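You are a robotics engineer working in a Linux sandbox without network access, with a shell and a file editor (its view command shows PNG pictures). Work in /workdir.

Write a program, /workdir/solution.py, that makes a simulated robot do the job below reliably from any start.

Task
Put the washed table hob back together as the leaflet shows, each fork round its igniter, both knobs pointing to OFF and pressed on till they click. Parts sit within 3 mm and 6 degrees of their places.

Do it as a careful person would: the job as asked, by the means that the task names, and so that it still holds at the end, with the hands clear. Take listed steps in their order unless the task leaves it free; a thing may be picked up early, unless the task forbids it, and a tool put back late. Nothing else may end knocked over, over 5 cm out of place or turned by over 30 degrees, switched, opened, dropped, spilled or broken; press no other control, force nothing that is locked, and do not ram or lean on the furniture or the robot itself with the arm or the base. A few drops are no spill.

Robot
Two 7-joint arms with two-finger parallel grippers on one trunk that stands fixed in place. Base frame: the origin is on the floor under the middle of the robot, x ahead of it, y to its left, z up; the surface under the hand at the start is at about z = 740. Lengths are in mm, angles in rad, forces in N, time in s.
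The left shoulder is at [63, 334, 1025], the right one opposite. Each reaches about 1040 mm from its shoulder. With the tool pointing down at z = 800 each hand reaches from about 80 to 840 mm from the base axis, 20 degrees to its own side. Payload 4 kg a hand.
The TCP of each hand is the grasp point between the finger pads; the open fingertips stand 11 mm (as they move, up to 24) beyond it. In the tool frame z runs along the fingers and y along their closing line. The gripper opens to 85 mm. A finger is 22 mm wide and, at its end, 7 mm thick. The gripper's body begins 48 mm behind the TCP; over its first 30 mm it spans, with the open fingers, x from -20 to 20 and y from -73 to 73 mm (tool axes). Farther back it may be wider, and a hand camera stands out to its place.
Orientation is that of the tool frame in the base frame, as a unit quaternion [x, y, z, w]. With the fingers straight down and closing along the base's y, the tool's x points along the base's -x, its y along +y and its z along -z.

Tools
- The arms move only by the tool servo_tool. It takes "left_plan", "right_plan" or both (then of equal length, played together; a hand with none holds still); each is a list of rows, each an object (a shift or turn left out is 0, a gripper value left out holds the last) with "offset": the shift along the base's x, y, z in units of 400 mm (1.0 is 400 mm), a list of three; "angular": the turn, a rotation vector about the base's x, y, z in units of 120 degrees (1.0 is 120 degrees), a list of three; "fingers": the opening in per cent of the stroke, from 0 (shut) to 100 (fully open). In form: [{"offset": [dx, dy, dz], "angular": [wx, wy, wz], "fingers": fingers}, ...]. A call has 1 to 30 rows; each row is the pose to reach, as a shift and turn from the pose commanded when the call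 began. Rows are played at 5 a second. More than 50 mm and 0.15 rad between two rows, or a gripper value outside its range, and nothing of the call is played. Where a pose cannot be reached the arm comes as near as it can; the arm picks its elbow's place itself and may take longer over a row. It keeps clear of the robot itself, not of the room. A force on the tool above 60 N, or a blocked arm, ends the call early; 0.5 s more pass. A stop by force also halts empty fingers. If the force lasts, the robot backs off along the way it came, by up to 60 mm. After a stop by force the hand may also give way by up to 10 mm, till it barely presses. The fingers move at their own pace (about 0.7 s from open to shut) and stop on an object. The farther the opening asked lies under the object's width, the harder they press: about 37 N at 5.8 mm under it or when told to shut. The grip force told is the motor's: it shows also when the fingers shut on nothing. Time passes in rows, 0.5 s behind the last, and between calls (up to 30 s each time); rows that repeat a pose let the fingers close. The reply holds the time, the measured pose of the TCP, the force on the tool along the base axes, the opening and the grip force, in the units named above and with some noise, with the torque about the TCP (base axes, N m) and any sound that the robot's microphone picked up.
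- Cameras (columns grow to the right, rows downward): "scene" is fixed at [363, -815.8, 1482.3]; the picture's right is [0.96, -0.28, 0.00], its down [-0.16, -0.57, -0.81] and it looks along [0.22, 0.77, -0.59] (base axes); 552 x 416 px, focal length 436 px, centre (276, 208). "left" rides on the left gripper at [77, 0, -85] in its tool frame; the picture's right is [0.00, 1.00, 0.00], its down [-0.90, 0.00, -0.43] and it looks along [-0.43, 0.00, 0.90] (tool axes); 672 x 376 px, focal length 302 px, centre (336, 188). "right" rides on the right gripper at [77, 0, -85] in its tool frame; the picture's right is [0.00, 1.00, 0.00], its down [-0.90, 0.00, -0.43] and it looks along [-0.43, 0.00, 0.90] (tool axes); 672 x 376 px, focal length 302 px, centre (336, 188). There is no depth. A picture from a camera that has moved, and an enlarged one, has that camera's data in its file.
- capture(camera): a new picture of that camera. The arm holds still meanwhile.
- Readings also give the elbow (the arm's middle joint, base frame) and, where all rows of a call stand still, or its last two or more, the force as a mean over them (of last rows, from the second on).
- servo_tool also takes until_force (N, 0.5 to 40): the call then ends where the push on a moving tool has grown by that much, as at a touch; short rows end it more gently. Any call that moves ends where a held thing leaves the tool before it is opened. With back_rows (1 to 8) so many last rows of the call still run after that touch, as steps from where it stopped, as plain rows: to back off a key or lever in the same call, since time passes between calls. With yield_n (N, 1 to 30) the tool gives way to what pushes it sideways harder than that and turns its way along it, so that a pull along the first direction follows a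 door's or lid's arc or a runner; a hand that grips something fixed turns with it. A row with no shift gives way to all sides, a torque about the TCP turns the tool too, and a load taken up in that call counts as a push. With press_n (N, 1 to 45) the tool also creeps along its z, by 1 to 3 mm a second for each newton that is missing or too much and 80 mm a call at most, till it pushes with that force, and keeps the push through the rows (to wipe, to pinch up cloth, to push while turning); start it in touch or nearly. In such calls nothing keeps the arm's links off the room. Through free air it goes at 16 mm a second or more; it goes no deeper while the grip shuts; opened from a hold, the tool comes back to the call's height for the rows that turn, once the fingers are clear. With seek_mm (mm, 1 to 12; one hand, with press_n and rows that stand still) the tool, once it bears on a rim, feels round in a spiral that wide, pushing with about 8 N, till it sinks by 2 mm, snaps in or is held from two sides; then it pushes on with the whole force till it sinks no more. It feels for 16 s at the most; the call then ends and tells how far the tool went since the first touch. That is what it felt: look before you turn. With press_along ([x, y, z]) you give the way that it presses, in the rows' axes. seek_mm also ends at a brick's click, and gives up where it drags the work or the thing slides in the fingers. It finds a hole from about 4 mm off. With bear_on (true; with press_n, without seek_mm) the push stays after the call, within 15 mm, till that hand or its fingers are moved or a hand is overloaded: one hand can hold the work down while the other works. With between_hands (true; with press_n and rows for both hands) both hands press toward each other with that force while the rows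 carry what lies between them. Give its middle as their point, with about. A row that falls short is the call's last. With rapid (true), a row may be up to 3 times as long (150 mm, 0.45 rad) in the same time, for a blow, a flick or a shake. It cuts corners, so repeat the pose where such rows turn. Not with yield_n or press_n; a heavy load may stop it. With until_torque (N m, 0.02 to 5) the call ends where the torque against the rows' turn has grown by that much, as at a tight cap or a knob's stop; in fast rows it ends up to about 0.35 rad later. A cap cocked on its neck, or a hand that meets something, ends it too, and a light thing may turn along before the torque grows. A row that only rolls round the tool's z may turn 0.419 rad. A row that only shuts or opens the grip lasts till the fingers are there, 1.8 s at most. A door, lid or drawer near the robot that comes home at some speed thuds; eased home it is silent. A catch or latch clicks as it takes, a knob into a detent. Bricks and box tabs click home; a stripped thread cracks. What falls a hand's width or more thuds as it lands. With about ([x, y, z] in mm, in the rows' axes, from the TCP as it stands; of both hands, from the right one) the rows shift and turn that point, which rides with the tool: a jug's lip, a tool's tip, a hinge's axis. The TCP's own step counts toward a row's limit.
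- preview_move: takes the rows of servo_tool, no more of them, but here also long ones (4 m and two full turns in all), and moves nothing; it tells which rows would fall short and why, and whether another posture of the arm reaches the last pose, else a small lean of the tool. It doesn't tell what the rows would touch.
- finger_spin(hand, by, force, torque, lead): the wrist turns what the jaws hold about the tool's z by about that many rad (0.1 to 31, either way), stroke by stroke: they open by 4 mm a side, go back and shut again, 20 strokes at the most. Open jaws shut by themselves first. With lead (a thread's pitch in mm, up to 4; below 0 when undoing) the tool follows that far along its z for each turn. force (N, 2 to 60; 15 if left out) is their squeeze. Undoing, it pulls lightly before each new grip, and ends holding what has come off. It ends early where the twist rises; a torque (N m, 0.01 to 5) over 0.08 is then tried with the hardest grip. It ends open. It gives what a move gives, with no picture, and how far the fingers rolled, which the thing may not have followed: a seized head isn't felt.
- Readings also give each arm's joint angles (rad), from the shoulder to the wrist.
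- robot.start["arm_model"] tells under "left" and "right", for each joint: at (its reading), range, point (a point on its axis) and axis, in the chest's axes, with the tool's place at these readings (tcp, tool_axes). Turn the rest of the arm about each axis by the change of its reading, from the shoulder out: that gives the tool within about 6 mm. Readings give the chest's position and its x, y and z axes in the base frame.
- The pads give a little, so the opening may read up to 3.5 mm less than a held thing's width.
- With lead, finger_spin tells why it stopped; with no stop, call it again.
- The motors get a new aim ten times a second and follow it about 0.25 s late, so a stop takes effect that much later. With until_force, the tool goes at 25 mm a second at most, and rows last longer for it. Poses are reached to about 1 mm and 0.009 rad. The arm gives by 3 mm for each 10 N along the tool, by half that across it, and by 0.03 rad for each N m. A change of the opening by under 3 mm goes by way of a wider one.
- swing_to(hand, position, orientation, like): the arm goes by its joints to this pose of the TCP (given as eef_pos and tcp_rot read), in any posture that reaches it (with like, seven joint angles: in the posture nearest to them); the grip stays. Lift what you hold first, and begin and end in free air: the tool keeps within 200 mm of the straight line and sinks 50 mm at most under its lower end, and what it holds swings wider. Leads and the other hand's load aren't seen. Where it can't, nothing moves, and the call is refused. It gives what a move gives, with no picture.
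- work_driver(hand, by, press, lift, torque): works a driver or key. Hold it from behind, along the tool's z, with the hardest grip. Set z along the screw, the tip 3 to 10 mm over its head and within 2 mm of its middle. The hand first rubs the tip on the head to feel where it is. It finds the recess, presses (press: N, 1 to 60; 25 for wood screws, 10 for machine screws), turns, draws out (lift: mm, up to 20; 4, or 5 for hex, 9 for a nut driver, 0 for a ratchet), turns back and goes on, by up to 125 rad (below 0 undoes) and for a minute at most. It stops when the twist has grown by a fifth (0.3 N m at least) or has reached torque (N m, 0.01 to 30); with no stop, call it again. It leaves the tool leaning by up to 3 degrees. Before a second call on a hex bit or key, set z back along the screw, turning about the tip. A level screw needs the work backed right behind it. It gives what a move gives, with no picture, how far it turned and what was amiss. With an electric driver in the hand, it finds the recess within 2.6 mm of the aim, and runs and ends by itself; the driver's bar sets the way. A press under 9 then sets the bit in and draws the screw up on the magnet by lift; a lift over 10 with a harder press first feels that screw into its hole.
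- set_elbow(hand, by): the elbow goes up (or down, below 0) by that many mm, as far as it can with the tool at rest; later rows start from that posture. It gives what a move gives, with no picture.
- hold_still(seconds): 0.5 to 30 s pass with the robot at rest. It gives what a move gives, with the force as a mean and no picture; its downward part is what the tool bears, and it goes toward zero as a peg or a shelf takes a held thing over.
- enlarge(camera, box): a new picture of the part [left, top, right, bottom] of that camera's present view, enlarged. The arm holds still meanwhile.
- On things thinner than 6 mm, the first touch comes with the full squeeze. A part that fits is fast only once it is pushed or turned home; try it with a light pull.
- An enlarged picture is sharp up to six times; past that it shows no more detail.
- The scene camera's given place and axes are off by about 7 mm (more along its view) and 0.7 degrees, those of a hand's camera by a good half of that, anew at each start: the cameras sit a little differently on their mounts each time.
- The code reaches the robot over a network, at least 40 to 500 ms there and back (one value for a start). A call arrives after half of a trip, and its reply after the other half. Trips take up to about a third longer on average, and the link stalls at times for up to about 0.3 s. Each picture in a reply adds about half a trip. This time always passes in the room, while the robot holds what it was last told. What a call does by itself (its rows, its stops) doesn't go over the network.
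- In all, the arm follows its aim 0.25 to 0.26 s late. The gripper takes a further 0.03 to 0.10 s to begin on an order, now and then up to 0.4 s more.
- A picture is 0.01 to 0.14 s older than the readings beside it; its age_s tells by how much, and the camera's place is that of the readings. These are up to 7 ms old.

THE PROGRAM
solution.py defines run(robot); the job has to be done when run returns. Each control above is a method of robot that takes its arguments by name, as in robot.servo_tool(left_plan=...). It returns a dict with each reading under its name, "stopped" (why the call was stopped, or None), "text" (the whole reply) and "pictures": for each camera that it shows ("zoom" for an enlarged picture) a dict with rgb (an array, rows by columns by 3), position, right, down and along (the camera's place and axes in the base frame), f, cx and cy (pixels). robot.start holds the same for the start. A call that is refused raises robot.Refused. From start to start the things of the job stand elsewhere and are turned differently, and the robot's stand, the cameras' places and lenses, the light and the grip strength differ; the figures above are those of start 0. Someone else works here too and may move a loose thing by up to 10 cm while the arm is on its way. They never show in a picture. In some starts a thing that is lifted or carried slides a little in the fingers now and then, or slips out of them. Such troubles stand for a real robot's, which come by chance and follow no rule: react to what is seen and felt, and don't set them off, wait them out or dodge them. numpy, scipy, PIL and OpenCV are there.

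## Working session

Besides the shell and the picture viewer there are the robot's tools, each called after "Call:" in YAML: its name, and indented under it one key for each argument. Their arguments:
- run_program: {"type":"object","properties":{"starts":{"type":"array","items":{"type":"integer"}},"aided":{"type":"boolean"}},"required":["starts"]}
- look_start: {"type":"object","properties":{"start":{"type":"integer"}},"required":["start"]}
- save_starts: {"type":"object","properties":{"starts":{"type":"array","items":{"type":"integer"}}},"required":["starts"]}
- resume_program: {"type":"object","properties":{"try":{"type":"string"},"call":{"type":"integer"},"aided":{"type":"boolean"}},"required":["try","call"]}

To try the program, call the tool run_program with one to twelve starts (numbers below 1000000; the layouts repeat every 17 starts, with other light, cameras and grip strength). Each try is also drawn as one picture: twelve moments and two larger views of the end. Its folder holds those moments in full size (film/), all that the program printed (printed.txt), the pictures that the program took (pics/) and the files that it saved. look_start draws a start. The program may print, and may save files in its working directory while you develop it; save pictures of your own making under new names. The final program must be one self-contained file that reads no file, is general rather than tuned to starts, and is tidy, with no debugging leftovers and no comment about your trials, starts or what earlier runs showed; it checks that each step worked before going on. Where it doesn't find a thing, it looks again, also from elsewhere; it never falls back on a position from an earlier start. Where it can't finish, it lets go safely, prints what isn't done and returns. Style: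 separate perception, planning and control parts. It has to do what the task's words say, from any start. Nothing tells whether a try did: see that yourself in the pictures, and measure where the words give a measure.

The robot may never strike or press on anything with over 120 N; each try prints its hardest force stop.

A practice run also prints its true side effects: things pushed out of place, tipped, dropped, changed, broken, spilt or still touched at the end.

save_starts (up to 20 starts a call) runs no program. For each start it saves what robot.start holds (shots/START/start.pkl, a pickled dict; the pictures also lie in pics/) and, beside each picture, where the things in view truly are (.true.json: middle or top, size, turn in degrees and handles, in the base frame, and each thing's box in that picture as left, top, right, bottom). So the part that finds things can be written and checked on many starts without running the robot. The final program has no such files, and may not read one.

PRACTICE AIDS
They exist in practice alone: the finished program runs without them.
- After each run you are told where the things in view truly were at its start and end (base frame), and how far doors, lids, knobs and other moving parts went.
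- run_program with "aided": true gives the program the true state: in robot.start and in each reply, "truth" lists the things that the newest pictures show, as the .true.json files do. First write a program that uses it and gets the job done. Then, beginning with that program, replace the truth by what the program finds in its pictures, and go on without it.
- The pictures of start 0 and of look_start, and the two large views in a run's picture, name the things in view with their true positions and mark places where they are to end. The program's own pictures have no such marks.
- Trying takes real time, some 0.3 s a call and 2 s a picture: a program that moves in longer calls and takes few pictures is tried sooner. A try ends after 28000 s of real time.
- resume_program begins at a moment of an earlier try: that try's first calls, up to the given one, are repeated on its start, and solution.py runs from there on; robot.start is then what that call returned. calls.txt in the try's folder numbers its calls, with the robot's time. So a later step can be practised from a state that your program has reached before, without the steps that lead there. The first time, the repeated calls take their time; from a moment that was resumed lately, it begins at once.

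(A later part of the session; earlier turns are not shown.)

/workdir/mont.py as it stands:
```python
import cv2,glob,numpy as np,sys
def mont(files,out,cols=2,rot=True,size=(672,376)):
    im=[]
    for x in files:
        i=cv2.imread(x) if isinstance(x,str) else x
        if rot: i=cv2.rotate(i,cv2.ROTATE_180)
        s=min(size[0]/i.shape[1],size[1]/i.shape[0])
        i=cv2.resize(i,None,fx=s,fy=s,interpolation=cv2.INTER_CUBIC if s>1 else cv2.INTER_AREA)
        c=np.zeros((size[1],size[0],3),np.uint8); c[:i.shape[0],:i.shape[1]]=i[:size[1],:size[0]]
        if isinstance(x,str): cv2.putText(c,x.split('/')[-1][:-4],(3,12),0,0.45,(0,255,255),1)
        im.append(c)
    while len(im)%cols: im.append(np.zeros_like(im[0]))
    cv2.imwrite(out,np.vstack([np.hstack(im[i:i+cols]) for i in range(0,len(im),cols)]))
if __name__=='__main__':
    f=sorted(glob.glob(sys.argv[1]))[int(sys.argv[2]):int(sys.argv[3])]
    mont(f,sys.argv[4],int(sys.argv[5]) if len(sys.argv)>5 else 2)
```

Call:
run_program:
  starts: [0]

```text
start 0: the program ran to its end; ended at 111 s after 70 calls; force stops 0; side effects: none; picture: runs/006_start0/film.png
truly, at the start (base frame, mm): table hob middle [728.0, 141.0, 780.0], turned -94.0 degrees; drip pan middle [565.0, 579.0, 745.0], turned -157.0 degrees; large burner head middle [494.0, 402.0, 751.0], turned -83.0 degrees; large flame ring middle [355.0, 361.0, 745.0], turned -172.0 degrees; large flame cover middle [431.0, 128.0, 747.0], turned -37.0 degrees; pan support middle [826.0, 529.0, 770.0], turned 48.0 degrees; drip pan middle [432.0, -181.0, 745.0], turned -132.0 degrees; small burner head middle [499.0, 280.0, 751.0], turned -137.0 degrees; small flame ring middle [503.0, 28.0, 745.0], turned -157.0 degrees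; small flame cover middle [363.0, 233.0, 747.0], turned -115.0 degrees; pan support middle [846.0, -251.0, 770.0], turned 23.0 degrees; hob knob middle [348.0, 496.0, 754.0], turned 102.0 degrees; hob knob middle [693.0, -148.0, 754.0], turned -65.0 degrees
truly, at the end (base frame, mm): table hob middle [728.0, 141.0, 780.0], turned -94.0 degrees; drip pan middle [565.0, 579.0, 745.0], turned -157.0 degrees; large burner head middle [494.0, 402.0, 751.0], turned -83.0 degrees; large flame ring middle [355.0, 361.0, 745.0], turned -172.0 degrees; large flame cover middle [431.0, 128.0, 747.0], turned -37.0 degrees; pan support middle [826.0, 529.0, 770.0], turned 48.0 degrees; drip pan middle [432.0, -181.0, 745.0], turned -132.0 degrees; small burner head middle [499.0, 280.0, 751.0], turned -137.0 degrees; small flame ring middle [503.0, 28.0, 745.0], turned -157.0 degrees; small flame cover middle [363.0, 233.0, 747.0], turned -115.0 degrees; pan support middle [846.0, -251.0, 770.0], turned 23.0 degrees; hob knob middle [348.0, 496.0, 754.0], turned 102.0 degrees; hob knob middle [693.0, -148.0, 754.0], turned -65.0 degrees
0.8  0. ] None []
grip 0.1 26.9 [-0.4 -0.4  0.1]
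left -> [620. 420. 740.] at [619.8 420.2 763.8] rot err [ 0.   -0.11  0.  ] w 0.1 F [-0.5  0.   0.1] stopped in row 3 (left hand): the force on the tool changed by as much as was asked; the commanded pose now lies on the row's line, as far along as the tool got []
TOUCH 0 0.1 [619.6 419.3 764.1] [-0.5  0.5 -0.1]
left -> [620. 420. 775.] at [618.2 420.4 774.4] rot err [-0.    0.    0.11] w 0.1 F [0.4 0.8 0.2] None []
clock: 84.8
left_eef_pos: [619.8, 420.2, 763.8]
left_tcp_rot: [-0.001, 1.0, 0.0, 0.001]
left_force: [-0.5, 0.0, 0.1]
left_torque: [-0.02, 0.02, 0.01]
left_grip_width: 0.1
left_gripper_force: 26.7
left_joint angles: [0.201, 0.997, 0.691, 1.408, -0.698, 0.986, -2.489]
left_elbow: [410.2, 267.6, 1251.3]
right_eef_pos: [453.7, -71.8, 1058.4]
right_tcp_rot: [0.001, 1.0, 0.0, 0.001]
right_force: [-0.5, -0.9, -1.0]
right_torque: [0.0, 0.03, -0.04]
right_grip_width: 85.4
right_gripper_force: 0.0
right_joint angles: [0.342, 0.417, -0.374, 1.319, 0.152, 1.431, 2.433]
right_elbow: [220.9, -278.6, 1408.7]
left joints allow a turn about the tool's z of: [6.283, -0.698]
chest position: [-0.0, -0.0, 1024.7]
chest axes: [[1.0, 0.0, 0.0], [0.0, 1.0, 0.0], [0.0, 0.0, 1.0]]
stopped in row 3 (left hand): the force on the tool changed by as much as was asked; the commanded pose now lies on the row's line, as far along as the tool got
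grip 85.1 0.0 [ 0.6  0.8 -0.2]
left -> [450. 250. 950.] at [453.8 249.4 950.1] rot err [-0.11  0.11 -0.  ] w 85.1 F [-0.1  0.2  0.5] None []
right -> [ 450.  -50. 1000.] at [ 450.2  -47.8 1001. ] rot err [0.11 0.11 0.11] w 85.4 F [-0.6 -0.1  0.5] None []
clock: 104.4
left_eef_pos: [454.2, 249.6, 949.8]
left_tcp_rot: [-0.001, 1.0, 0.0, 0.002]
left_force: [0.5, 0.0, -0.7]
left_torque: [-0.01, -0.01, 0.02]
left_grip_width: 85.1
left_gripper_force: 0.0
left_joint angles: [0.883, 0.428, 0.953, 1.822, -0.389, 1.091, -2.93]
left_elbow: [180.4, 196.6, 1406.5]
right_eef_pos: [449.8, -0.1, 1019.8]
right_tcp_rot: [0.614, -0.611, -0.354, -0.353]
right_force: [-0.3, 0.0, -0.3]
right_torque: [-0.01, 0.0, 0.0]
right_grip_width: 85.4
right_gripper_force: 0.0
right_joint angles: [0.093, 0.45, -0.084, 1.944, -1.272, 1.065, -0.866]
right_elbow: [242.6, -320.5, 1404.9]
chest position: [-0.0, -0.0, 1024.7]
chest axes: [[1.0, 0.0, 0.0], [0.0, 1.0, 0.0], [0.0, 0.0, 1.0]]
left -> [450. 250. 950.] at [448.4 249.4 950.7] rot err [ 0.    0.33 33.79] w 85.1 F [-0.6 -0.2  0. ] None []
grip 29.9 0.2 [ 0.   0.  -0.9]
```

```bash
cd /workdir; grep -E "^d |still|TOUCH" runs/006_start0/printed.txt | cut -c1-130; python3 -c "
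import mont,glob
mont.mont(sorted(glob.glob('runs/006_start0/pics/*right.png'))[1:],'v/a.png',2)"
```

```text
   still err [ 0.1 -0.2  0. ] [-0.001, 1.0, 0.001, 0.001] [ 0.3  0.4 -0.9]
d [100.   0.   0.] err [ 0.  -1.2 -1.4] [-0.001, 1.0, 0.001, 0.0] 2.9 None [ 0.1 -0.4 -0.6]
   still err [-0.2 -1.2 -1. ] [0.0, 1.0, 0.0, 0.001] [-0.8 -0.3  0.1]
   still err [-0.2 -1.2 -1.1] [-0.001, 1.0, 0.001, 0.001] [ 1.   0.3 -0.2]
d [-100.    0.    0.] err [-2.  -2.7 -0.6] [0.0, 1.0, 0.0, 0.002] 7.2 None [ 0.  -0.4  1. ]
   still err [-1.7 -2.3 -0.7] [-0.001, 1.0, 0.001, 0.001] [ 0.8  0.1 -0.8]
d [   0. -100.    0.] err [ 2.1 -1.8 -1.5] [-0.001, 1.0, 0.003, 0.001] 10.1 None [ 0.6  0.1 -0.3]
   still err [ 1.9 -1.3 -1.3] [-0.001, 1.0, 0.0, 0.001] [ 0.9  0.4 -0.5]
d [  0. 100.   0.] err [ 2.9 -1.2  0.8] [0.0, 1.0, -0.002, 0.001] 12.9 None [-0.7  0.4  0.5]
   still err [ 3.1 -1.6  0.6] [-0.001, 1.0, 0.001, 0.001] [0.7 0.7 0.5]
d [   0.    0. -100.] err [-0.3 -2.4 -1.4] [-0.001, 1.0, 0.001, 0.0] 15.8 None [ 0.7  0.  -0.9]
   still err [-0.2 -2.4 -1.3] [-0.001, 1.0, 0.001, 0.001] [ 0.2 -0.1  0.3]
d [1. 0. 0.] err [ 0.  -1.5 -0.4] [-0.001, 1.0, 0.001, 0.001] 18.3 None [-0.1 -0.6  0.3]
d [1. 0. 0.] err [ 0.1 -1.8 -0.5] [-0.001, 1.0, 0.001, 0.001] 19.3 None [-0.4  0.6  0.3]
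d [1. 0. 0.] err [ 0.4 -1.2  0.7] [-0.001, 1.0, 0.001, 0.001] 20.4 None [-0.6 -1.2 -0.2]
d [-1.  0.  0.] err [-0.3 -0.7  0.4] [-0.001, 1.0, 0.001, 0.001] 21.5 None [-0.2  0.7  0.3]
d [-1.  0.  0.] err [-0.2 -0.7  0.6] [-0.001, 1.0, 0.001, 0.001] 22.6 None [ 0.8  0.1 -0.4]
d [-1.  0.  0.] err [-0.2 -0.4  0.5] [-0.001, 1.0, 0.001, 0.001] 23.6 None [ 0.  -0.2 -0.2]
d [0. 1. 0.] err [ 0.  -0.1  0.6] [-0.001, 1.0, 0.0, 0.001] 24.7 None [ 0.2 -0.4 -0.4]
d [0. 1. 0.] err [ 0.2 -0.4 -0.6] [0.0, 1.0, 0.0, 0.001] 25.8 None [0.1 0.3 0.4]
d [ 0. -1.  0.] err [ 0.  -0.1 -0.7] [-0.001, 1.0, 0.001, 0.001] 26.9 None [-0.7 -0.3  0.1]
d [ 0. -1.  0.] err [0.2 0.7 0.4] [-0.001, 1.0, 0.001, 0.001] 28.0 None [-0.4  0.  -0.3]
d [  0.   0. -10.] err [-1.2  0.2  1. ] [0.0, 1.0, 0.0, 0.001] 29.1 None [-0.3 -0.5  0.2]
d [  0.   0. -10.] err [-0.6  0.   0.6] [-0.001, 1.0, 0.001, 0.0] 30.1 None [ 0.4 -0.6  0.5]
d [ 0.  0. 10.] err [-0.1 -0.4  1.6] [0.0, 1.0, 0.0, 0.002] 31.3 None [-0.2  0.   1.3]
d [ 0.  0. 10.] err [-0.6 -0.2  0.4] [-0.001, 1.0, 0.001, 0.001] 32.4 None [-0.1 -1.1  0.3]
d [100. 100.   0.] err [ 2.8 -1.8 -0.1] [0.0, 1.0, 0.0, -0.001] 34.0 None [ 0.5  0.4 -0.4]
   still err [ 2.3 -1.8 -0.2] [-0.001, 1.0, 0.001, 0.001] [0.3 0.5 0.9]
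TOUCH 85 85.0 [619.9 421.9 754.5] [0.5 2.  0.7]
TOUCH 70 70.5 [619.4 418.6 756. ] [-0.2  0.2 -0.4]
TOUCH 58 58.3 [619.  419.5 759.4] [-0.9  0.8  1.1]
TOUCH 46 46.4 [621.6 420.6 761.6] [ 0.6  0.4 -0.2]
TOUCH 34 34.3 [620.1 419.8 763.2] [0.  0.3 0.3]
TOUCH 20 20.5 [619.9 420.6 764. ] [-0.1 -0.8 -0.7]
TOUCH 10 10.4 [619.5 421.1 764.1] [-0.4  0.   0. ]
TOUCH 0 0.1 [619.6 419.3 764.1] [-0.5  0.5 -0.1]
```

View /workdir/v/a.png

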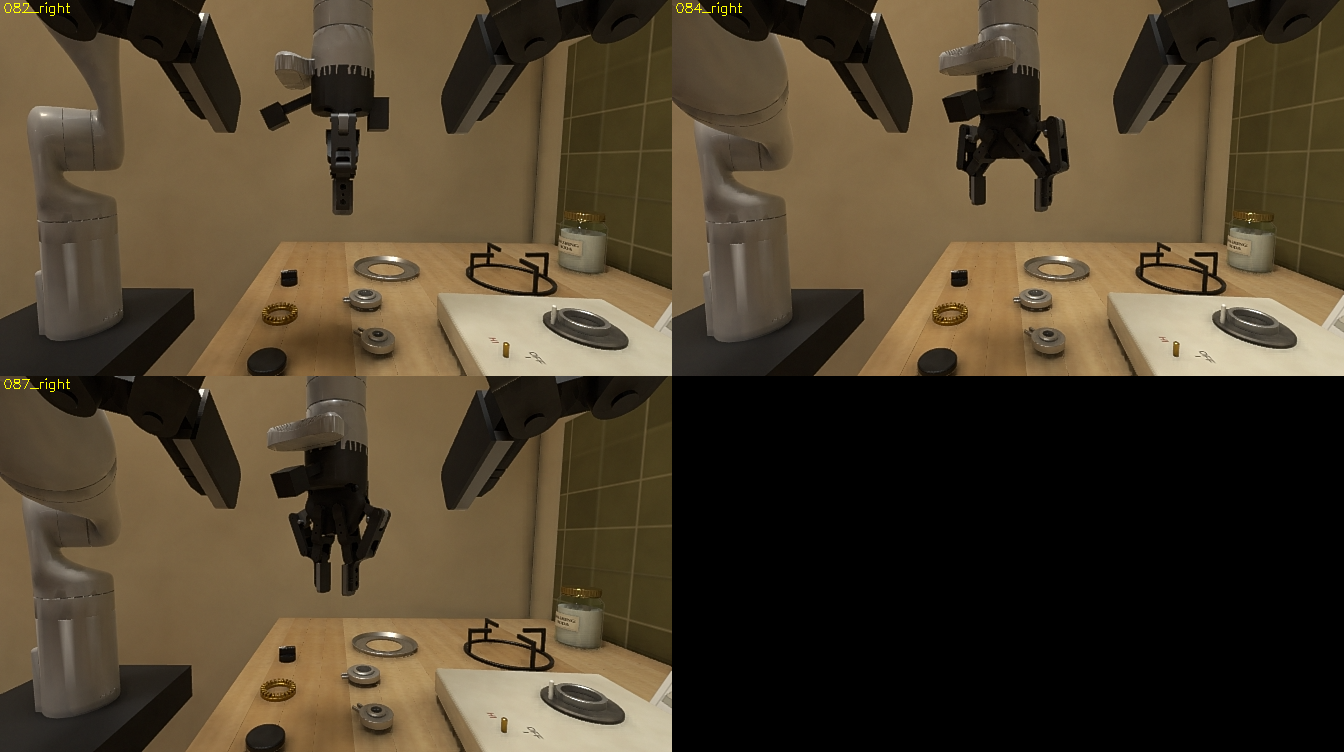

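```bash
cd /workdir; cat > base.py <<'EOF'
import numpy as np, pickle
from scipy.spatial.transform import Rotation as Rot
R1 = Rot.from_quat([1,0,0,0])
def ori(yaw=0,lean=0):
    return Rot.from_euler('z',yaw,degrees=True)*Rot.from_euler('y',-lean,degrees=True)*R1
class Arm:
    def __init__(s,robot,hand):
        s.r=robot; s.h=hand; s.sg=1 if hand=='left' else -1; s.upd(robot.start)
    def upd(s,r):
        s.last=r
        s.p=np.array(r[s.h+'_eef_pos']); s.R=Rot.from_quat(r[s.h+'_tcp_rot']); s.w=r[s.h+'_grip_width']; s.F=np.array(r[s.h+'_force']); s.q=np.array(r[s.h+'_joint angles'])
        M=s.R.as_matrix(); yaw=np.degrees(np.arctan2(M[0,1],-M[1,1]))
        s.az=np.degrees(np.arctan2(s.p[1]-330*s.sg,s.p[0]-60))
        g=s.az-s.sg*np.degrees(s.q[6]); s.yaw=g+(yaw-g+180)%360-180
        s.lean=np.degrees(np.arcsin(M[2,0]))
        return r
    def move(s,p,yaw=None,lean=None,f=None,step=40,astep=7.5,hold=0,quiet=False,**kw):
        p=np.array(p,float); yaw=s.yaw if yaw is None else yaw; lean=s.lean if lean is None else lean
        for _ in range(4):
            d=p-s.p
            n=int(max(1,np.ceil(np.linalg.norm(d)/step),np.ceil(np.hypot(yaw-s.yaw,lean-s.lean)/astep)))
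            m=min(n,30-hold)
            rows=[dict(offset=list(d*k/n/400),angular=list((ori(s.yaw+(yaw-s.yaw)*k/n,s.lean+(lean-s.lean)*k/n)*s.R.inv()).as_rotvec()/np.radians(120))) for k in range(1,min(m,22)+1)]
            m=len(rows)
            rows+= [dict(rows[-1]) for _ in range(hold)]
            if f is not None:
                for r in rows: r['fingers']=f/85*100
            r=s.upd(s.r.servo_tool(**{s.h+'_plan':rows},**kw))
            if m==n or r['stopped']: break
        if not quiet: print(s.h,'->',p.round(1),round(yaw),round(lean),'err',(s.p-p).round(1),round(s.yaw-yaw,1),round(s.lean-lean,1),'q',s.q.round(2),'w',s.w,'F',s.F,(r['stopped'] or '')[:40])
        return r
    def grip(s,f,n=5):
        r=s.upd(s.r.servo_tool(**{s.h+'_plan':[dict(fingers=f/85*100)]*n}))
        print('grip',s.w,r[s.h+'_gripper_force'],s.F)
        return r
    def look(s,target,dist,yaw=0,lean=0,**kw):
        R=ori(yaw,lean)
        c=np.array(target,float)-dist*R.apply([-0.432,0,0.902])
        return s.move(c-R.apply([77,0,-85]),yaw,lean,**kw)
    def zoom(s,P,size):
        c=s.p+s.R.apply([77,0,-85]); d=s.R.inv().apply(np.array(P,float)-c)
        z=d@[-0.432,0,0.902]; u=336+302*d[1]/z; v=188+302*(d@[-0.902,0,-0.432])/z
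        h=max(size*302/z/2,32); w=h
        box=[int(max(0,u-w)),int(max(0,v-h)),int(min(672,u+w)),int(min(376,v+h))]
        return s.r.enlarge(camera=s.h,box=box)['pictures']['zoom']
EOF
cat base.py > solution.py; cat >> solution.py <<'EOF'
def run(robot):
    L=Arm(robot,'left'); Rr=Arm(robot,'right')
    T=robot.start['truth']
    tt=lambda n,i=0:[t for t in T if t['name']==n][i]
    g=lambda n,i=0:np.array(tt(n,i)['centre'])
    hx,hy,_=g('table hob'); hyaw=np.radians(tt('table hob')['yaw'])
    H=lambda x,y,z:np.array([hx+x*np.cos(hyaw)-y*np.sin(hyaw),hy+x*np.sin(hyaw)+y*np.cos(hyaw),z])
    Rr.move([280,-470,1020],0,0)
    L.move([450,300,1020],0,0)
    D=[]
    def shot(name,P,size):
        D.append((name,L.zoom(P,size),L.p,L.R.as_quat()))
    az=lambda P:np.degrees(np.arctan2(P[1]-330,P[0]-60))
    for name,P,s in (('cupL',H(-100,25,790),110),('cupS',H(100,25,790),110),('spin',H(0,-85,785),130)):
        for yaw,lean,d in ((-130,0,210),(-60,0,210),(0,25,200),(60,0,210),(130,-20,200),(0,-10,230)):
            L.look(P,d,az(P)+yaw,lean); shot(name,P,s)
        L.move(L.p+[0,0,40])
    for yaw,lean in ((0,15),(90,0),(150,-10),(-90,0)):
        P=H(0,0,780); L.look(P,380,az(P)+yaw,lean); D.append(('hob',robot.capture(camera='left')['pictures']['left'],L.p,L.R.as_quat()))
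    for n,s in (('large burner head',95),('small burner head',85),('large flame ring',75),('small flame ring',65),('large flame cover',75),('small flame cover',65),('hob knob',55),('drip pan',180),('pan support',220)):
        P=g(n)
        L.move(L.p+[0,0,60])
        for yaw,lean in ((0,25),(-110,0),(110,-10),(0,-25 if s<200 else -5)):
            L.look(P,200 if s<100 else 260,az(P)+yaw,lean); shot(n,P,s)
    pickle.dump((D,T),open('geo.pkl','wb'))
    L.move([560,300,900],0,0)
    cmd=L.p.copy(); rng=np.random.default_rng(0)
    def rel(d,n=1,**kw):
        nonlocal cmd
        d=np.array(d,float)
        r=L.upd(robot.servo_tool(left_plan=[dict(offset=list(d*k/n/400)) for k in range(1,n+1)],**kw)); cmd=cmd+d
        print('d',d.round(1),n,'err',(L.p-cmd).round(1))
    for i in range(4): rel([0,0,0])
    for i in range(6): rel(rng.normal(0,0.3,3))
    for i in range(6): rel([0,0,-2])
    for i in range(4): rel([0,0,-10],5)
    for i in range(4): rel([0,0,10],1)
    for i in range(4): rel([0,0,-10],2,until_force=5)
    for i in range(4): rel([0,0,40*(-1)**i],1)
    for i in range(4): rel([0,0,40*(-1)**i],10)
EOF
```

```text
(no output)
```

Call:
run_program:
  starts: [6]
  aided: true

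```text
start 6: the program ran to its end; ended at 323 s after 180 calls; force stops 0; side effects: none; picture: runs/007_start6/film.png
truly, at the start (base frame, mm): table hob middle [634.0, 94.0, 780.0], turned -94.0 degrees; drip pan middle [518.0, 514.0, 745.0], turned -91.0 degrees; large burner head middle [353.0, 367.0, 751.0], turned -125.0 degrees; large flame ring middle [388.0, 200.0, 745.0], turned -59.0 degrees; large flame cover middle [287.0, 83.0, 747.0], turned -169.0 degrees; pan support middle [702.0, 434.0, 770.0], turned 90.0 degrees; drip pan middle [380.0, -194.0, 745.0], turned 92.0 degrees; small burner head middle [439.0, 4.0, 751.0], turned 169.0 degrees; small flame ring middle [389.0, 115.0, 745.0], turned -1.0 degrees; small flame cover middle [346.0, -44.0, 747.0], turned -88.0 degrees; pan support middle [833.0, -260.0, 770.0], turned -77.0 degrees; hob knob middle [439.0, 355.0, 754.0], turned 81.0 degrees; hob knob middle [593.0, -212.0, 754.0], turned -5.0 degrees
truly, at the end (base frame, mm): table hob middle [634.0, 94.0, 780.0], turned -94.0 degrees; drip pan middle [518.0, 514.0, 745.0], turned -91.0 degrees; large burner head middle [353.0, 367.0, 751.0], turned -125.0 degrees; large flame ring middle [388.0, 200.0, 745.0], turned -59.0 degrees; large flame cover middle [287.0, 83.0, 747.0], turned -169.0 degrees; pan support middle [702.0, 434.0, 770.0], turned 90.0 degrees; drip pan middle [380.0, -194.0, 745.0], turned 92.0 degrees; small burner head middle [439.0, 4.0, 751.0], turned 169.0 degrees; small flame ring middle [389.0, 115.0, 745.0], turned -1.0 degrees; small flame cover middle [346.0, -44.0, 747.0], turned -88.0 degrees; pan support middle [833.0, -260.0, 770.0], turned -77.0 degrees; hob knob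 middle [439.0, 355.0, 754.0], turned 81.0 degrees; hob knob middle [593.0, -212.0, 754.0], turned -5.0 degrees; table hob leaflet middle [908.0, 97.0, 873.0], turned -86.0 degrees
2 886.1] 132 -10 err [ 0.7 -0.2 -0.5] 0.1 0.0 q [-0.99  0.64 -0.59  1.66  0.22  0.91 -1.94] w 85.2 F [-0.4  0.1 -0.1] 
left -> [606.3 549.5 865.6] 22 -25 err [-0.4  1.2  1.2] 0.1 -0.2 q [-0.43  1.33 -0.54  0.21  0.49  2.06 -0.07] w 85.2 F [-0.2  0.2 -0.4] 
left -> [605.9 550.7 926.8] 22 -25 err [ -0.9  -1.2 -49.6] -0.2 0.1 q [-0.39  1.3   0.    0.21 -0.    2.07  0.  ] w 85.2 F [-0.7 -0.6  0.6] 
left -> [671.2 429.  920.4] 9 25 err [-0.6 -0.6 -1.2] 0.2 0.1 q [-0.2   0.58 -0.06  1.6   0.07  0.53 -0.06] w 85.2 F [ 0.8  0.7 -0.2] 
left -> [695.4 399.3 919.5] -101 0 err [-0.4  0.1  0.3] -0.2 -0.2 q [-0.29  0.96 -0.52  0.84  0.43  1.43  1.67] w 85.2 F [0.  0.5 0.4] 
left -> [672.4 487.  911.1] 119 -10 err [ 0.  -0.8 -0.9] -0.2 0.1 q [-0.29  0.85  0.11  1.   -0.26  1.27 -1.64] w 85.2 F [-0.1  0.1 -0.6] 
left -> [749.6 441.7 915.9] 9 -5 err [-21.3  11.8  -0.9] 28.9 -1.0 q [-0.21  1.28  0.01  0.04 -0.06  1.92 -0.47] w 85.2 F [ 0.  -0.3 -0.2] 
left -> [560. 300. 900.] 0 0 err [-0.8  0.1 -1.2] -0.1 0.1 q [-0.03  0.6  -0.14  1.54  0.1   1.01 -0.14] w 85.2 F [-0.7  0.5 -0.8] 
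d [0. 0. 0.] 1 err [0.1 0.1 0.3]
d [0. 0. 0.] 1 err [0.1 0.1 0.2]
d [0. 0. 0.] 1 err [0.1 0.1 0.3]
d [0. 0. 0.] 1 err [0.1 0.1 0.2]
d [ 0.  -0.   0.2] 1 err [0.1 0.1 0. ]
d [ 0.  -0.2  0.1] 1 err [-0.1  0.6  1. ]
d [ 0.4  0.3 -0.2] 1 err [0.5 0.2 1.4]
d [-0.4 -0.2  0. ] 1 err [0.9 0.4 1.4]
d [-0.7 -0.1 -0.4] 1 err [0.7 0.3 0.8]
d [-0.2 -0.2 -0.1] 1 err [-0.2 -0.8  1. ]
d [ 0.  0. -2.] 1 err [-0.2  0.7  0.8]
d [ 0.  0. -2.] 1 err [-0.2  0.2  0.6]
d [ 0.  0. -2.] 1 err [-0.2  0.3  0.2]
d [ 0.  0. -2.] 1 err [-0.1  0.1  1.1]
d [ 0.  0. -2.] 1 err [0.1 0.4 0.8]
d [ 0.  0. -2.] 1 err [-0.1  0.3  1. ]
d [  0.   0. -10.] 5 err [-0.1  0.   0.5]
d [  0.   0. -10.] 5 err [-0.3 -0.1  0.9]
d [  0.   0. -10.] 5 err [ 0.2 -0.1  1. ]
d [  0.   0. -10.] 5 err [0.5 0.  0.4]
d [ 0.  0. 10.] 1 err [-0.1 -0.1  0.6]
d [ 0.  0. 10.] 1 err [ 0.9 -0.2  0.9]
d [ 0.  0. 10.] 1 err [ 0.1 -0.3  0.9]
d [ 0.  0. 10.] 1 err [-0.1 -0.1  0.9]
d [  0.   0. -10.] 2 err [-0.2 -0.4  0.6]
d [  0.   0. -10.] 2 err [ 0.3 -0.5  0.8]
d [  0.   0. -10.] 2 err [ 0.4 -0.5  0.5]
d [  0.   0. -10.] 2 err [ 0.1 -0.5  0.2]
d [ 0.  0. 40.] 1 err [ 0.7 -0.5  0.8]
d [  0.   0. -40.] 1 err [ 0.4 -0.8  0.3]
d [ 0.  0. 40.] 1 err [-0.4 -1.1  0.3]
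d [  0.   0. -40.] 1 err [ 0.3 -1.6  0.6]
d [ 0.  0. 40.] 10 err [ 0.4 -0.1  1.6]
d [  0.   0. -40.] 10 err [ 0.1 -0.4  1.1]
d [ 0.  0. 40.] 10 err [ 0.3 -0.1  0.5]
d [  0.   0. -40.] 10 err [ 0.  -0.6 -0. ]
```

```bash
cd /workdir; ls runs/007_start6; mkdir -p data; cp runs/007_start6/geo.pkl data/geo6.pkl; python3 -c "
import pickle,mont,cv2
D,T=pickle.load(open('data/geo6.pkl','rb'))
print([(d[0],d[1]['rgb'].shape[:2],round(d[1]['f'])) for d in D[:22]])
mont.mont([d[1]['rgb'][...,::-1].copy() for d in D[:18]],'v/a.png',6,False,(280,280))
"
```

```text
calls.txt
film
film.png
geo.pkl
pics
printed.txt
solution.py
[('cupL', (376, 672), 723), ('cupL', (376, 672), 718), ('cupL', (376, 672), 680), ('cupL', (376, 672), 714), ('cupL', (376, 672), 684), ('cupL', (376, 672), 752), ('cupS', (376, 672), 714), ('cupS', (376, 672), 714), ('cupS', (376, 672), 688), ('cupS', (376, 672), 718), ('cupS', (376, 672), 688), ('cupS', (376, 672), 676), ('spin', (376, 672), 607), ('spin', (376, 672), 607), ('spin', (376, 672), 576), ('spin', (376, 672), 610), ('spin', (376, 672), 579), ('spin', (376, 672), 664), ('hob', (376, 672), 302), ('hob', (376, 672), 302), ('hob', (376, 672), 302), ('hob', (376, 672), 302)]
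```

View /workdir/v/a.png

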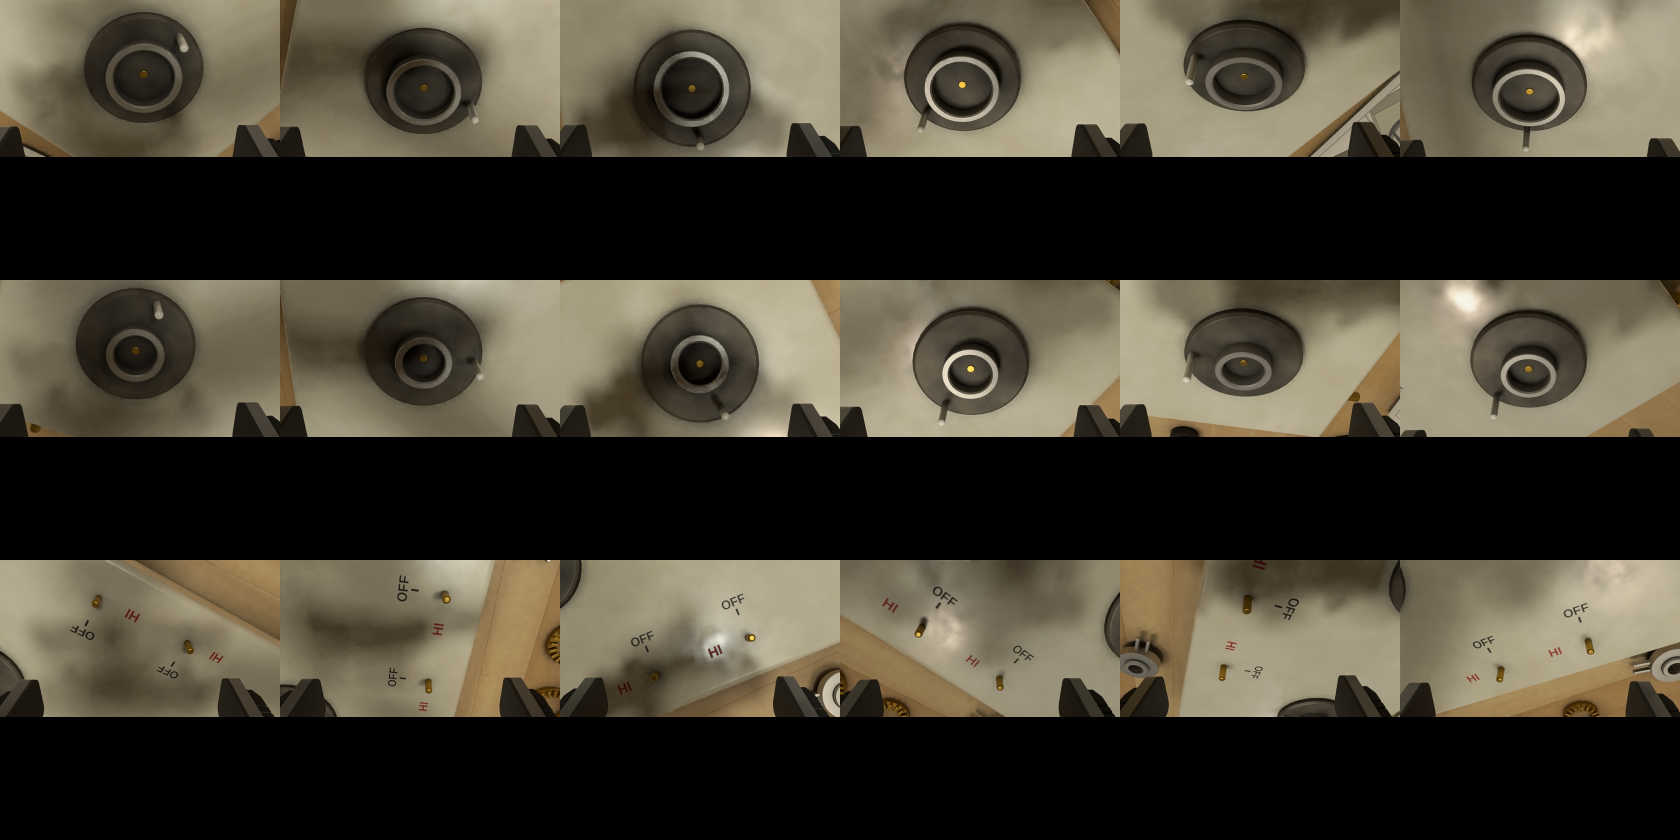

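```bash
cd /workdir; cat > geo.py <<'EOF'
import pickle,cv2,numpy as np
from scipy.spatial.transform import Rotation as Rot
from scipy.optimize import least_squares
from scipy import ndimage as ndi
D,T=pickle.load(open('data/geo6.pkl','rb'))
def cam(pic,c):
    A=np.array([pic['right'],pic['down'],pic['along']]); U,_,V=np.linalg.svd(A); A=U@V
    return Rot.from_rotvec(c[:3]).as_matrix()@A, pic['position']+c[3:6]@A
def proj(pic,c,P):
    A,o=cam(pic,c); d=(np.atleast_2d(P)-o)@A.T
    return np.c_[pic['cx']+pic['f']*d[:,0]/d[:,2],pic['cy']+pic['f']*d[:,1]/d[:,2]]
def jet(pic):
    im=cv2.GaussianBlur(pic['rgb'].astype(np.float32),(0,0),1)
    y=(im[...,0]+im[...,1])/2-im[...,2]
    c=np.log((im[...,0]+8)/(im[...,2]+8))
    w=np.zeros_like(c); w[140:260,280:400]=1
    m=(c>0.9)*w
    lab,n=ndi.label(m); k=np.argmax(ndi.sum(m,lab,range(1,n+1)))+1
    m=ndi.binary_dilation(lab==k,iterations=3)
    lo=np.median(y[ndi.binary_dilation(m,iterations=2)&~m]); hi=np.percentile(y[lab==k],60)
    ww=np.clip((y-lo)/(hi-lo),0,1)*m
    v,u=ndi.center_of_mass(ww>0.5)
    return np.array([u+0.5,v+0.5]),(ww>0.5).sum()
if __name__=='__main__':
    obs=[(0 if d[0]=='cupL' else 1,d[1],jet(d[1])) for d in D[:12]]
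    print([o[2][1] for o in obs])
    def f(x): return np.concatenate([proj(p,x[:6],x[6+3*k:9+3*k])[0]-j[0] for k,p,j in obs])
    r=least_squares(f,np.r_[np.zeros(6),660,190,785,650,-10,785])
    print(np.degrees(r.x[:3]),r.x[3:6],r.x[6:].reshape(2,3)); print(r.fun.round(1))
    C=np.linalg.inv(r.jac.T@r.jac)*np.mean(r.fun**2); print(np.sqrt(np.diag(C)).round(4))
    np.save('data/c6.npy',r.x)
    for d in D[:3]:
        R=Rot.from_quat(d[3]); print(R.inv().apply(d[1]['position']-d[2]),R.inv().apply([d[1]['right'],d[1]['down'],d[1]['along']]).round(4), d[1]['cx'],d[1]['cy'])
EOF
python3 geo.py
```

```text
[np.int64(257), np.int64(235), np.int64(241), np.int64(203), np.int64(212), np.int64(179), np.int64(265), np.int64(243), np.int64(240), np.int64(167), np.int64(203), np.int64(190)]
[-0.49624623 -0.24399916 -0.62741815] [ 3.93673519  4.0801852  -4.41802768] [[658.23428245 194.05487086 796.70473949]
 [645.42684956  -9.50025735 796.9712701 ]]
[-0.7 -0.   0.4  0.1 -0.6  0.8  0.9 -0.3 -0.1 -0.  -0.3  0.1  0.8  0.3
  0.5 -1.3 -0.7 -0.6 -0.9  0.6  0.4  0.   0.5  0.2]
[0.0071 0.0068 0.0091 1.3871 1.4241 2.0144 0.1117 0.1046 0.2911 0.0859
 0.0846 0.2795]
[ 77.47085493  -0.67586082 -84.3620759 ] [[ 1.100e-03  1.000e+00  4.000e-04]
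 [-9.023e-01  1.200e-03 -4.310e-01]
 [-4.310e-01  2.000e-04  9.023e-01]] 337.2 189.2
[ 78.24603745  -0.22253517 -84.78601359] [[-1.0000e-03  1.0001e+00  6.0000e-04]
 [-9.0300e-01 -7.0000e-04 -4.2960e-01]
 [-4.2960e-01 -9.0000e-04  9.0300e-01]] 336.0 190.4
[ 77.72354595   1.40390231 -84.5935545 ] [[-1.000e-04  1.000e+00  1.500e-03]
 [-9.031e-01  6.000e-04 -4.296e-01]
 [-4.296e-01 -1.200e-03  9.030e-01]] 336.0 191.4
```

```bash
cd /workdir; cat > geo2.py <<'EOF'
from geo import *
import mont
x=np.load('data/c6.npy'); c=x[:6]
def grads(pic):
    im=np.log(cv2.GaussianBlur(pic['rgb'].astype(np.float32),(0,0),0.9)+10)
    return cv2.Sobel(im,-1,1,0)/8,cv2.Sobel(im,-1,0,1)/8
th=np.linspace(0,2*np.pi,120,endpoint=False)
def ev(pics,G,ctr,r,z):
    s=[]
    P=np.c_[ctr[0]+r*np.cos(th),ctr[1]+r*np.sin(th),np.full(len(th),z)]
    for p,(gx,gy) in zip(pics,G):
        u=proj(p,c,P)-0.5; t=np.roll(u,-1,0)-np.roll(u,1,0); t/=np.linalg.norm(t,axis=1)[:,None]+1e-9
        mx,my=u[:,:1].astype(np.float32),u[:,1:].astype(np.float32)
        g=cv2.remap(gx,mx,my,1)[:,0]*t[:,1:]-cv2.remap(gy,mx,my,1)[:,0]*t[:,:1]
        s.append(np.minimum(np.linalg.norm(g,axis=1),0.1).mean())
    return np.mean(s)
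if __name__=='__main__':
  out=[]
  from scipy.optimize import minimize
  for name,ctr,rr,zz in (('cupL',x[6:8],(15,50),(782,816)),('cupS',x[9:11],(10,50),(782,816)),('large burner head',None,(10,33),(736,768)),('small burner head',None,(5,28),(736,768)),('large flame ring',None,(15,33),(736,756)),('small flame ring',None,(10,28),(736,756)),('large flame cover',None,(15,33),(736,760)),('small flame cover',None,(10,28),(736,760)),('hob knob',None,(10,22),(736,760)),('drip pan',None,(38,82),(734,756)),('pan support',None,(74,92),(734,756))):
    pics=[d[1] for d in D if d[0]==name]; G=[grads(p) for p in pics]
    R=np.arange(*rr,0.4); Z=np.arange(*zz,0.6)
    if ctr is None:
        ctr=np.array([t for t in T if t['name']==name][0]['centre'][:2])
        if 'head' in name:
            t=[t for t in T if t['name']==name][0]; a=np.radians(t['yaw']); ctr=ctr+(t['size'][1]-t['size'][0])/2*np.array([-np.sin(a),np.cos(a)])
        M=np.array([[ev(pics,G,ctr,r,z) for r in R[::2]] for z in Z[::2]]); i,j=np.unravel_index(M.argmax(),M.shape)
        o=minimize(lambda v:-ev(pics,G,v[:2],v[2],v[3]),np.r_[ctr,R[2*j],Z[2*i]],method='Nelder-Mead',options=dict(initial_simplex=np.r_[ctr,R[2*j],Z[2*i]]+np.r_[np.zeros((1,4)),np.eye(4)*0.6]))
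        print(name,'true',ctr,'fit',o.x.round(2)); ctr=o.x[:2]
    M=np.array([[ev(pics,G,ctr,r,z) for r in R] for z in Z])
    pk=(M==ndi.maximum_filter(M,5))&(M>0.45*M.max())
    print(name,sorted([(round(float(R[j]),1),round(float(Z[i]),1),round(float(M[i,j]/M.max()),2)) for i,j in zip(*np.nonzero(pk))],key=lambda a:-a[2])[:9])
EOF
python3 geo2.py
```

```text
cupL [(20.6, 805.4, 1.0), (25.4, 806.0, 1.0), (41.4, 794.0, 0.95), (41.8, 792.2, 0.94), (22.6, 792.2, 0.77), (39.0, 796.4, 0.77), (19.4, 800.0, 0.7), (25.4, 800.0, 0.69), (18.6, 798.2, 0.68)]
cupS [(14.4, 805.4, 1.0), (19.2, 806.6, 1.0), (41.2, 794.6, 0.94), (39.2, 795.8, 0.76), (16.0, 793.4, 0.75), (15.2, 795.2, 0.75), (19.6, 795.8, 0.69), (14.0, 800.0, 0.68), (12.4, 798.8, 0.65)]
large burner head true [357.50533624 363.8453296 ] fit [358.04 363.15  19.75 759.84]
large burner head [(14.0, 763.6, 1.0), (28.8, 759.4, 0.96), (19.6, 760.0, 0.78), (19.6, 761.8, 0.73), (18.0, 763.6, 0.7), (13.6, 750.4, 0.58), (11.2, 752.2, 0.58), (13.6, 743.2, 0.55), (14.0, 740.2, 0.51)]
small burner head true [437.37812354  -4.34383106] fit [438.03  -5.28   7.94 763.59]
small burner head [(7.8, 763.6, 1.0), (23.0, 759.4, 0.92), (13.4, 759.4, 0.86), (13.4, 761.8, 0.84), (12.2, 764.2, 0.76), (23.8, 751.0, 0.64), (7.8, 760.0, 0.64), (8.2, 749.2, 0.6), (8.2, 745.0, 0.58)]
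large flame ring true [388. 200.] fit [388.1  199.64  20.19 741.42]
large flame ring [(20.2, 745.0, 1.0), (20.2, 741.4, 0.96), (21.4, 738.4, 0.94), (29.4, 746.2, 0.94), (21.4, 751.0, 0.94), (20.2, 748.0, 0.91), (29.8, 742.0, 0.89), (28.6, 751.0, 0.85), (23.4, 736.0, 0.76)]
small flame ring true [389. 115.] fit [389.29 114.07  15.16 751.53]
small flame ring [(15.2, 751.6, 1.0), (23.2, 746.2, 0.97), (23.2, 741.4, 0.92), (14.0, 745.6, 0.9), (14.4, 741.4, 0.89), (14.0, 749.8, 0.89), (16.0, 738.4, 0.88), (22.8, 751.6, 0.86), (15.6, 746.2, 0.82)]
large flame cover true [287.  83.] fit [287.19  82.66  30.01 752.61]
large flame cover [(30.2, 752.8, 1.0), (28.2, 754.6, 0.96), (30.6, 747.4, 0.66), (31.0, 743.2, 0.56)]
small flame cover true [346. -44.] fit [346.07 -44.3   23.27 753.69]
small flame cover [(23.2, 753.4, 1.0), (24.0, 746.2, 0.73), (24.8, 740.2, 0.66), (27.2, 745.6, 0.5)]
hob knob true [439. 355.] fit [440.32 354.34  19.03 740.54]
hob knob [(18.8, 741.4, 1.0), (17.6, 752.8, 0.93), (10.4, 745.6, 0.49)]
drip pan true [518. 514.] fit [518.91 512.83  43.34 740.64]
drip pan [(43.2, 738.8, 1.0), (43.2, 741.8, 1.0), (70.0, 740.0, 0.88), (77.6, 749.0, 0.84), (74.0, 734.6, 0.52), (76.4, 735.2, 0.48)]
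pan support true [702. 434.] fit [702.92 432.98  79.88 743.54]
pan support [(80.0, 741.2, 1.0), (80.0, 743.0, 1.0), (88.4, 743.6, 0.99), (91.2, 734.0, 0.75), (78.4, 755.0, 0.75)]
```

```bash
cd /workdir; cat > geo3.py <<'EOF'
from geo import *
import mont
x=np.load('data/c6.npy'); c=x[:6]
O=(x[6:8]+x[9:11])/2; eu=x[9:11]-x[6:8]; eu/=np.linalg.norm(eu)
def ortho(pic,O,eu,z,ur,vr,s):
    ev=np.array([-eu[1],eu[0]])
    U,V=np.meshgrid(np.arange(ur[0],ur[1],s),np.arange(vr[1],vr[0],-s))
    P=np.c_[O+U.reshape(-1,1)*eu+V.reshape(-1,1)*ev,np.full(U.size,z)]
    u=(proj(pic,c,P)-0.5).astype(np.float32).reshape(*U.shape,2)
    return cv2.remap(pic['rgb'],u[...,0],u[...,1],1)[...,::-1].astype(np.float32)
def tile(name,O,eu,z,ur,vr,s,g=5,sel=None):
    ims=[ortho(d[1],O,eu,z,ur,vr,s) for d in D if d[0]==name]
    if sel is not None: ims=[ims[i] for i in sel]
    w=sum((i.sum(2,keepdims=True)>0).astype(float) for i in ims)
    im=sum(ims)/np.maximum(w,1); im=(255*np.clip(im/np.percentile(im,99.5),0,1)**0.7).astype(np.uint8).copy()
    for u in np.arange(np.ceil(ur[0]/g)*g,ur[1],g):
        k=int(round((u-ur[0])/s)); im[::4,k]=(0,255,0) if u%(2*g)==0 else (255,255,0)
        if u%(2*g)==0: cv2.putText(im,str(int(u)),(k+1,im.shape[0]-3),0,0.35,(0,255,255),1)
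    for v in np.arange(np.ceil(vr[0]/g+0.01)*g,vr[1],g):
        k=int(round((vr[1]-v)/s)); im[k,::4]=(0,255,0) if v%(2*g)==0 else (255,255,0)
        if v%(2*g)==0: cv2.putText(im,str(int(v)),(1,k-1),0,0.35,(0,255,255),1)
    cv2.putText(im,f'{name} z={z}',(30,12),0,0.45,(0,0,255),1)
    return im
if __name__=='__main__':
    ims=[tile('cupL',O,eu,z,(-122,-82),(-55,-15),0.1) for z in (797,820.5)]+[tile('cupS',O,eu,820.5,(82,122),(-55,-15),0.1)]
    ims+=[tile('spin',O,eu,790.5,(-70,0),(-140,-70),0.175)]
    ims+=[tile('spin',O,eu,z,(-55,-15),(-135,-95),0.1) for z in (804,806,808)]+[tile('spin',O,eu,806,(15,55),(-135,-95),0.1)]
    mont.mont(ims,'v/a.png',4,False,(400,400))
    cv2.imwrite('v/b.png',tile('hob',O,eu,790.5,(-230,230),(-170,150),0.5,20))
EOF
python3 geo3.py
```

```text
(no output)
```

View /workdir/v/a.png

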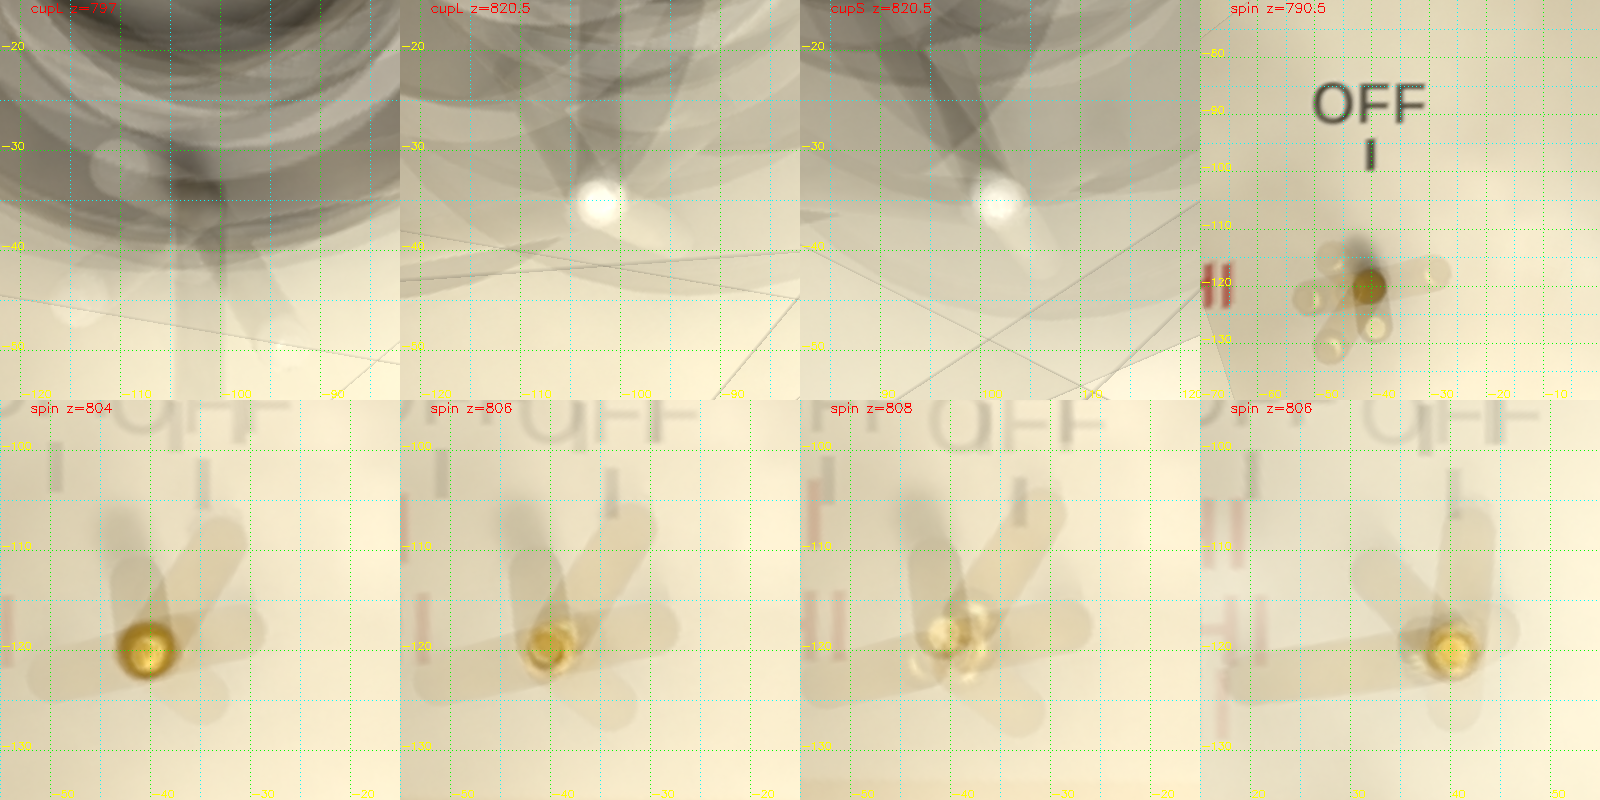

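View /workdir/v/b.png

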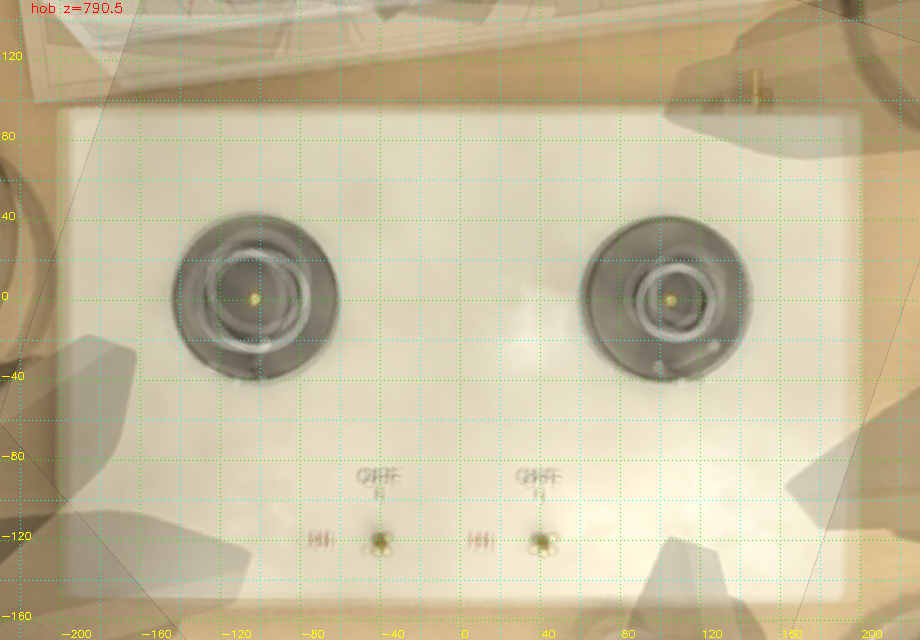

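```bash
cd /workdir; cat > geo4.py <<'EOF'
from geo3 import *
e=lambda a:np.array([np.cos(np.radians(a)),np.sin(np.radians(a))])
ims=[tile('large burner head',np.array([358.04,363.15]),e(-125),z,(-20,20),(-55,-15),0.1) for z in (752,755)]
ims+=[tile('small burner head',np.array([438.03,-5.28]),e(169),z,(-20,20),(-55,-15),0.1) for z in (752,755)]
ims+=[tile('hob knob',np.array([439.7,354.4]),e(81),z,(-22,22),(-22,22),0.11) for z in (753,768.5)]
ims+=[tile('pan support',np.array([702.9,433]),e(90+45),z,(25,95),(-35,35),0.175) for z in (745,800.5)]
mont.mont(ims,'v/a.png',4,False,(400,400))
EOF
python3 geo4.py
```

```text
(no output)
```

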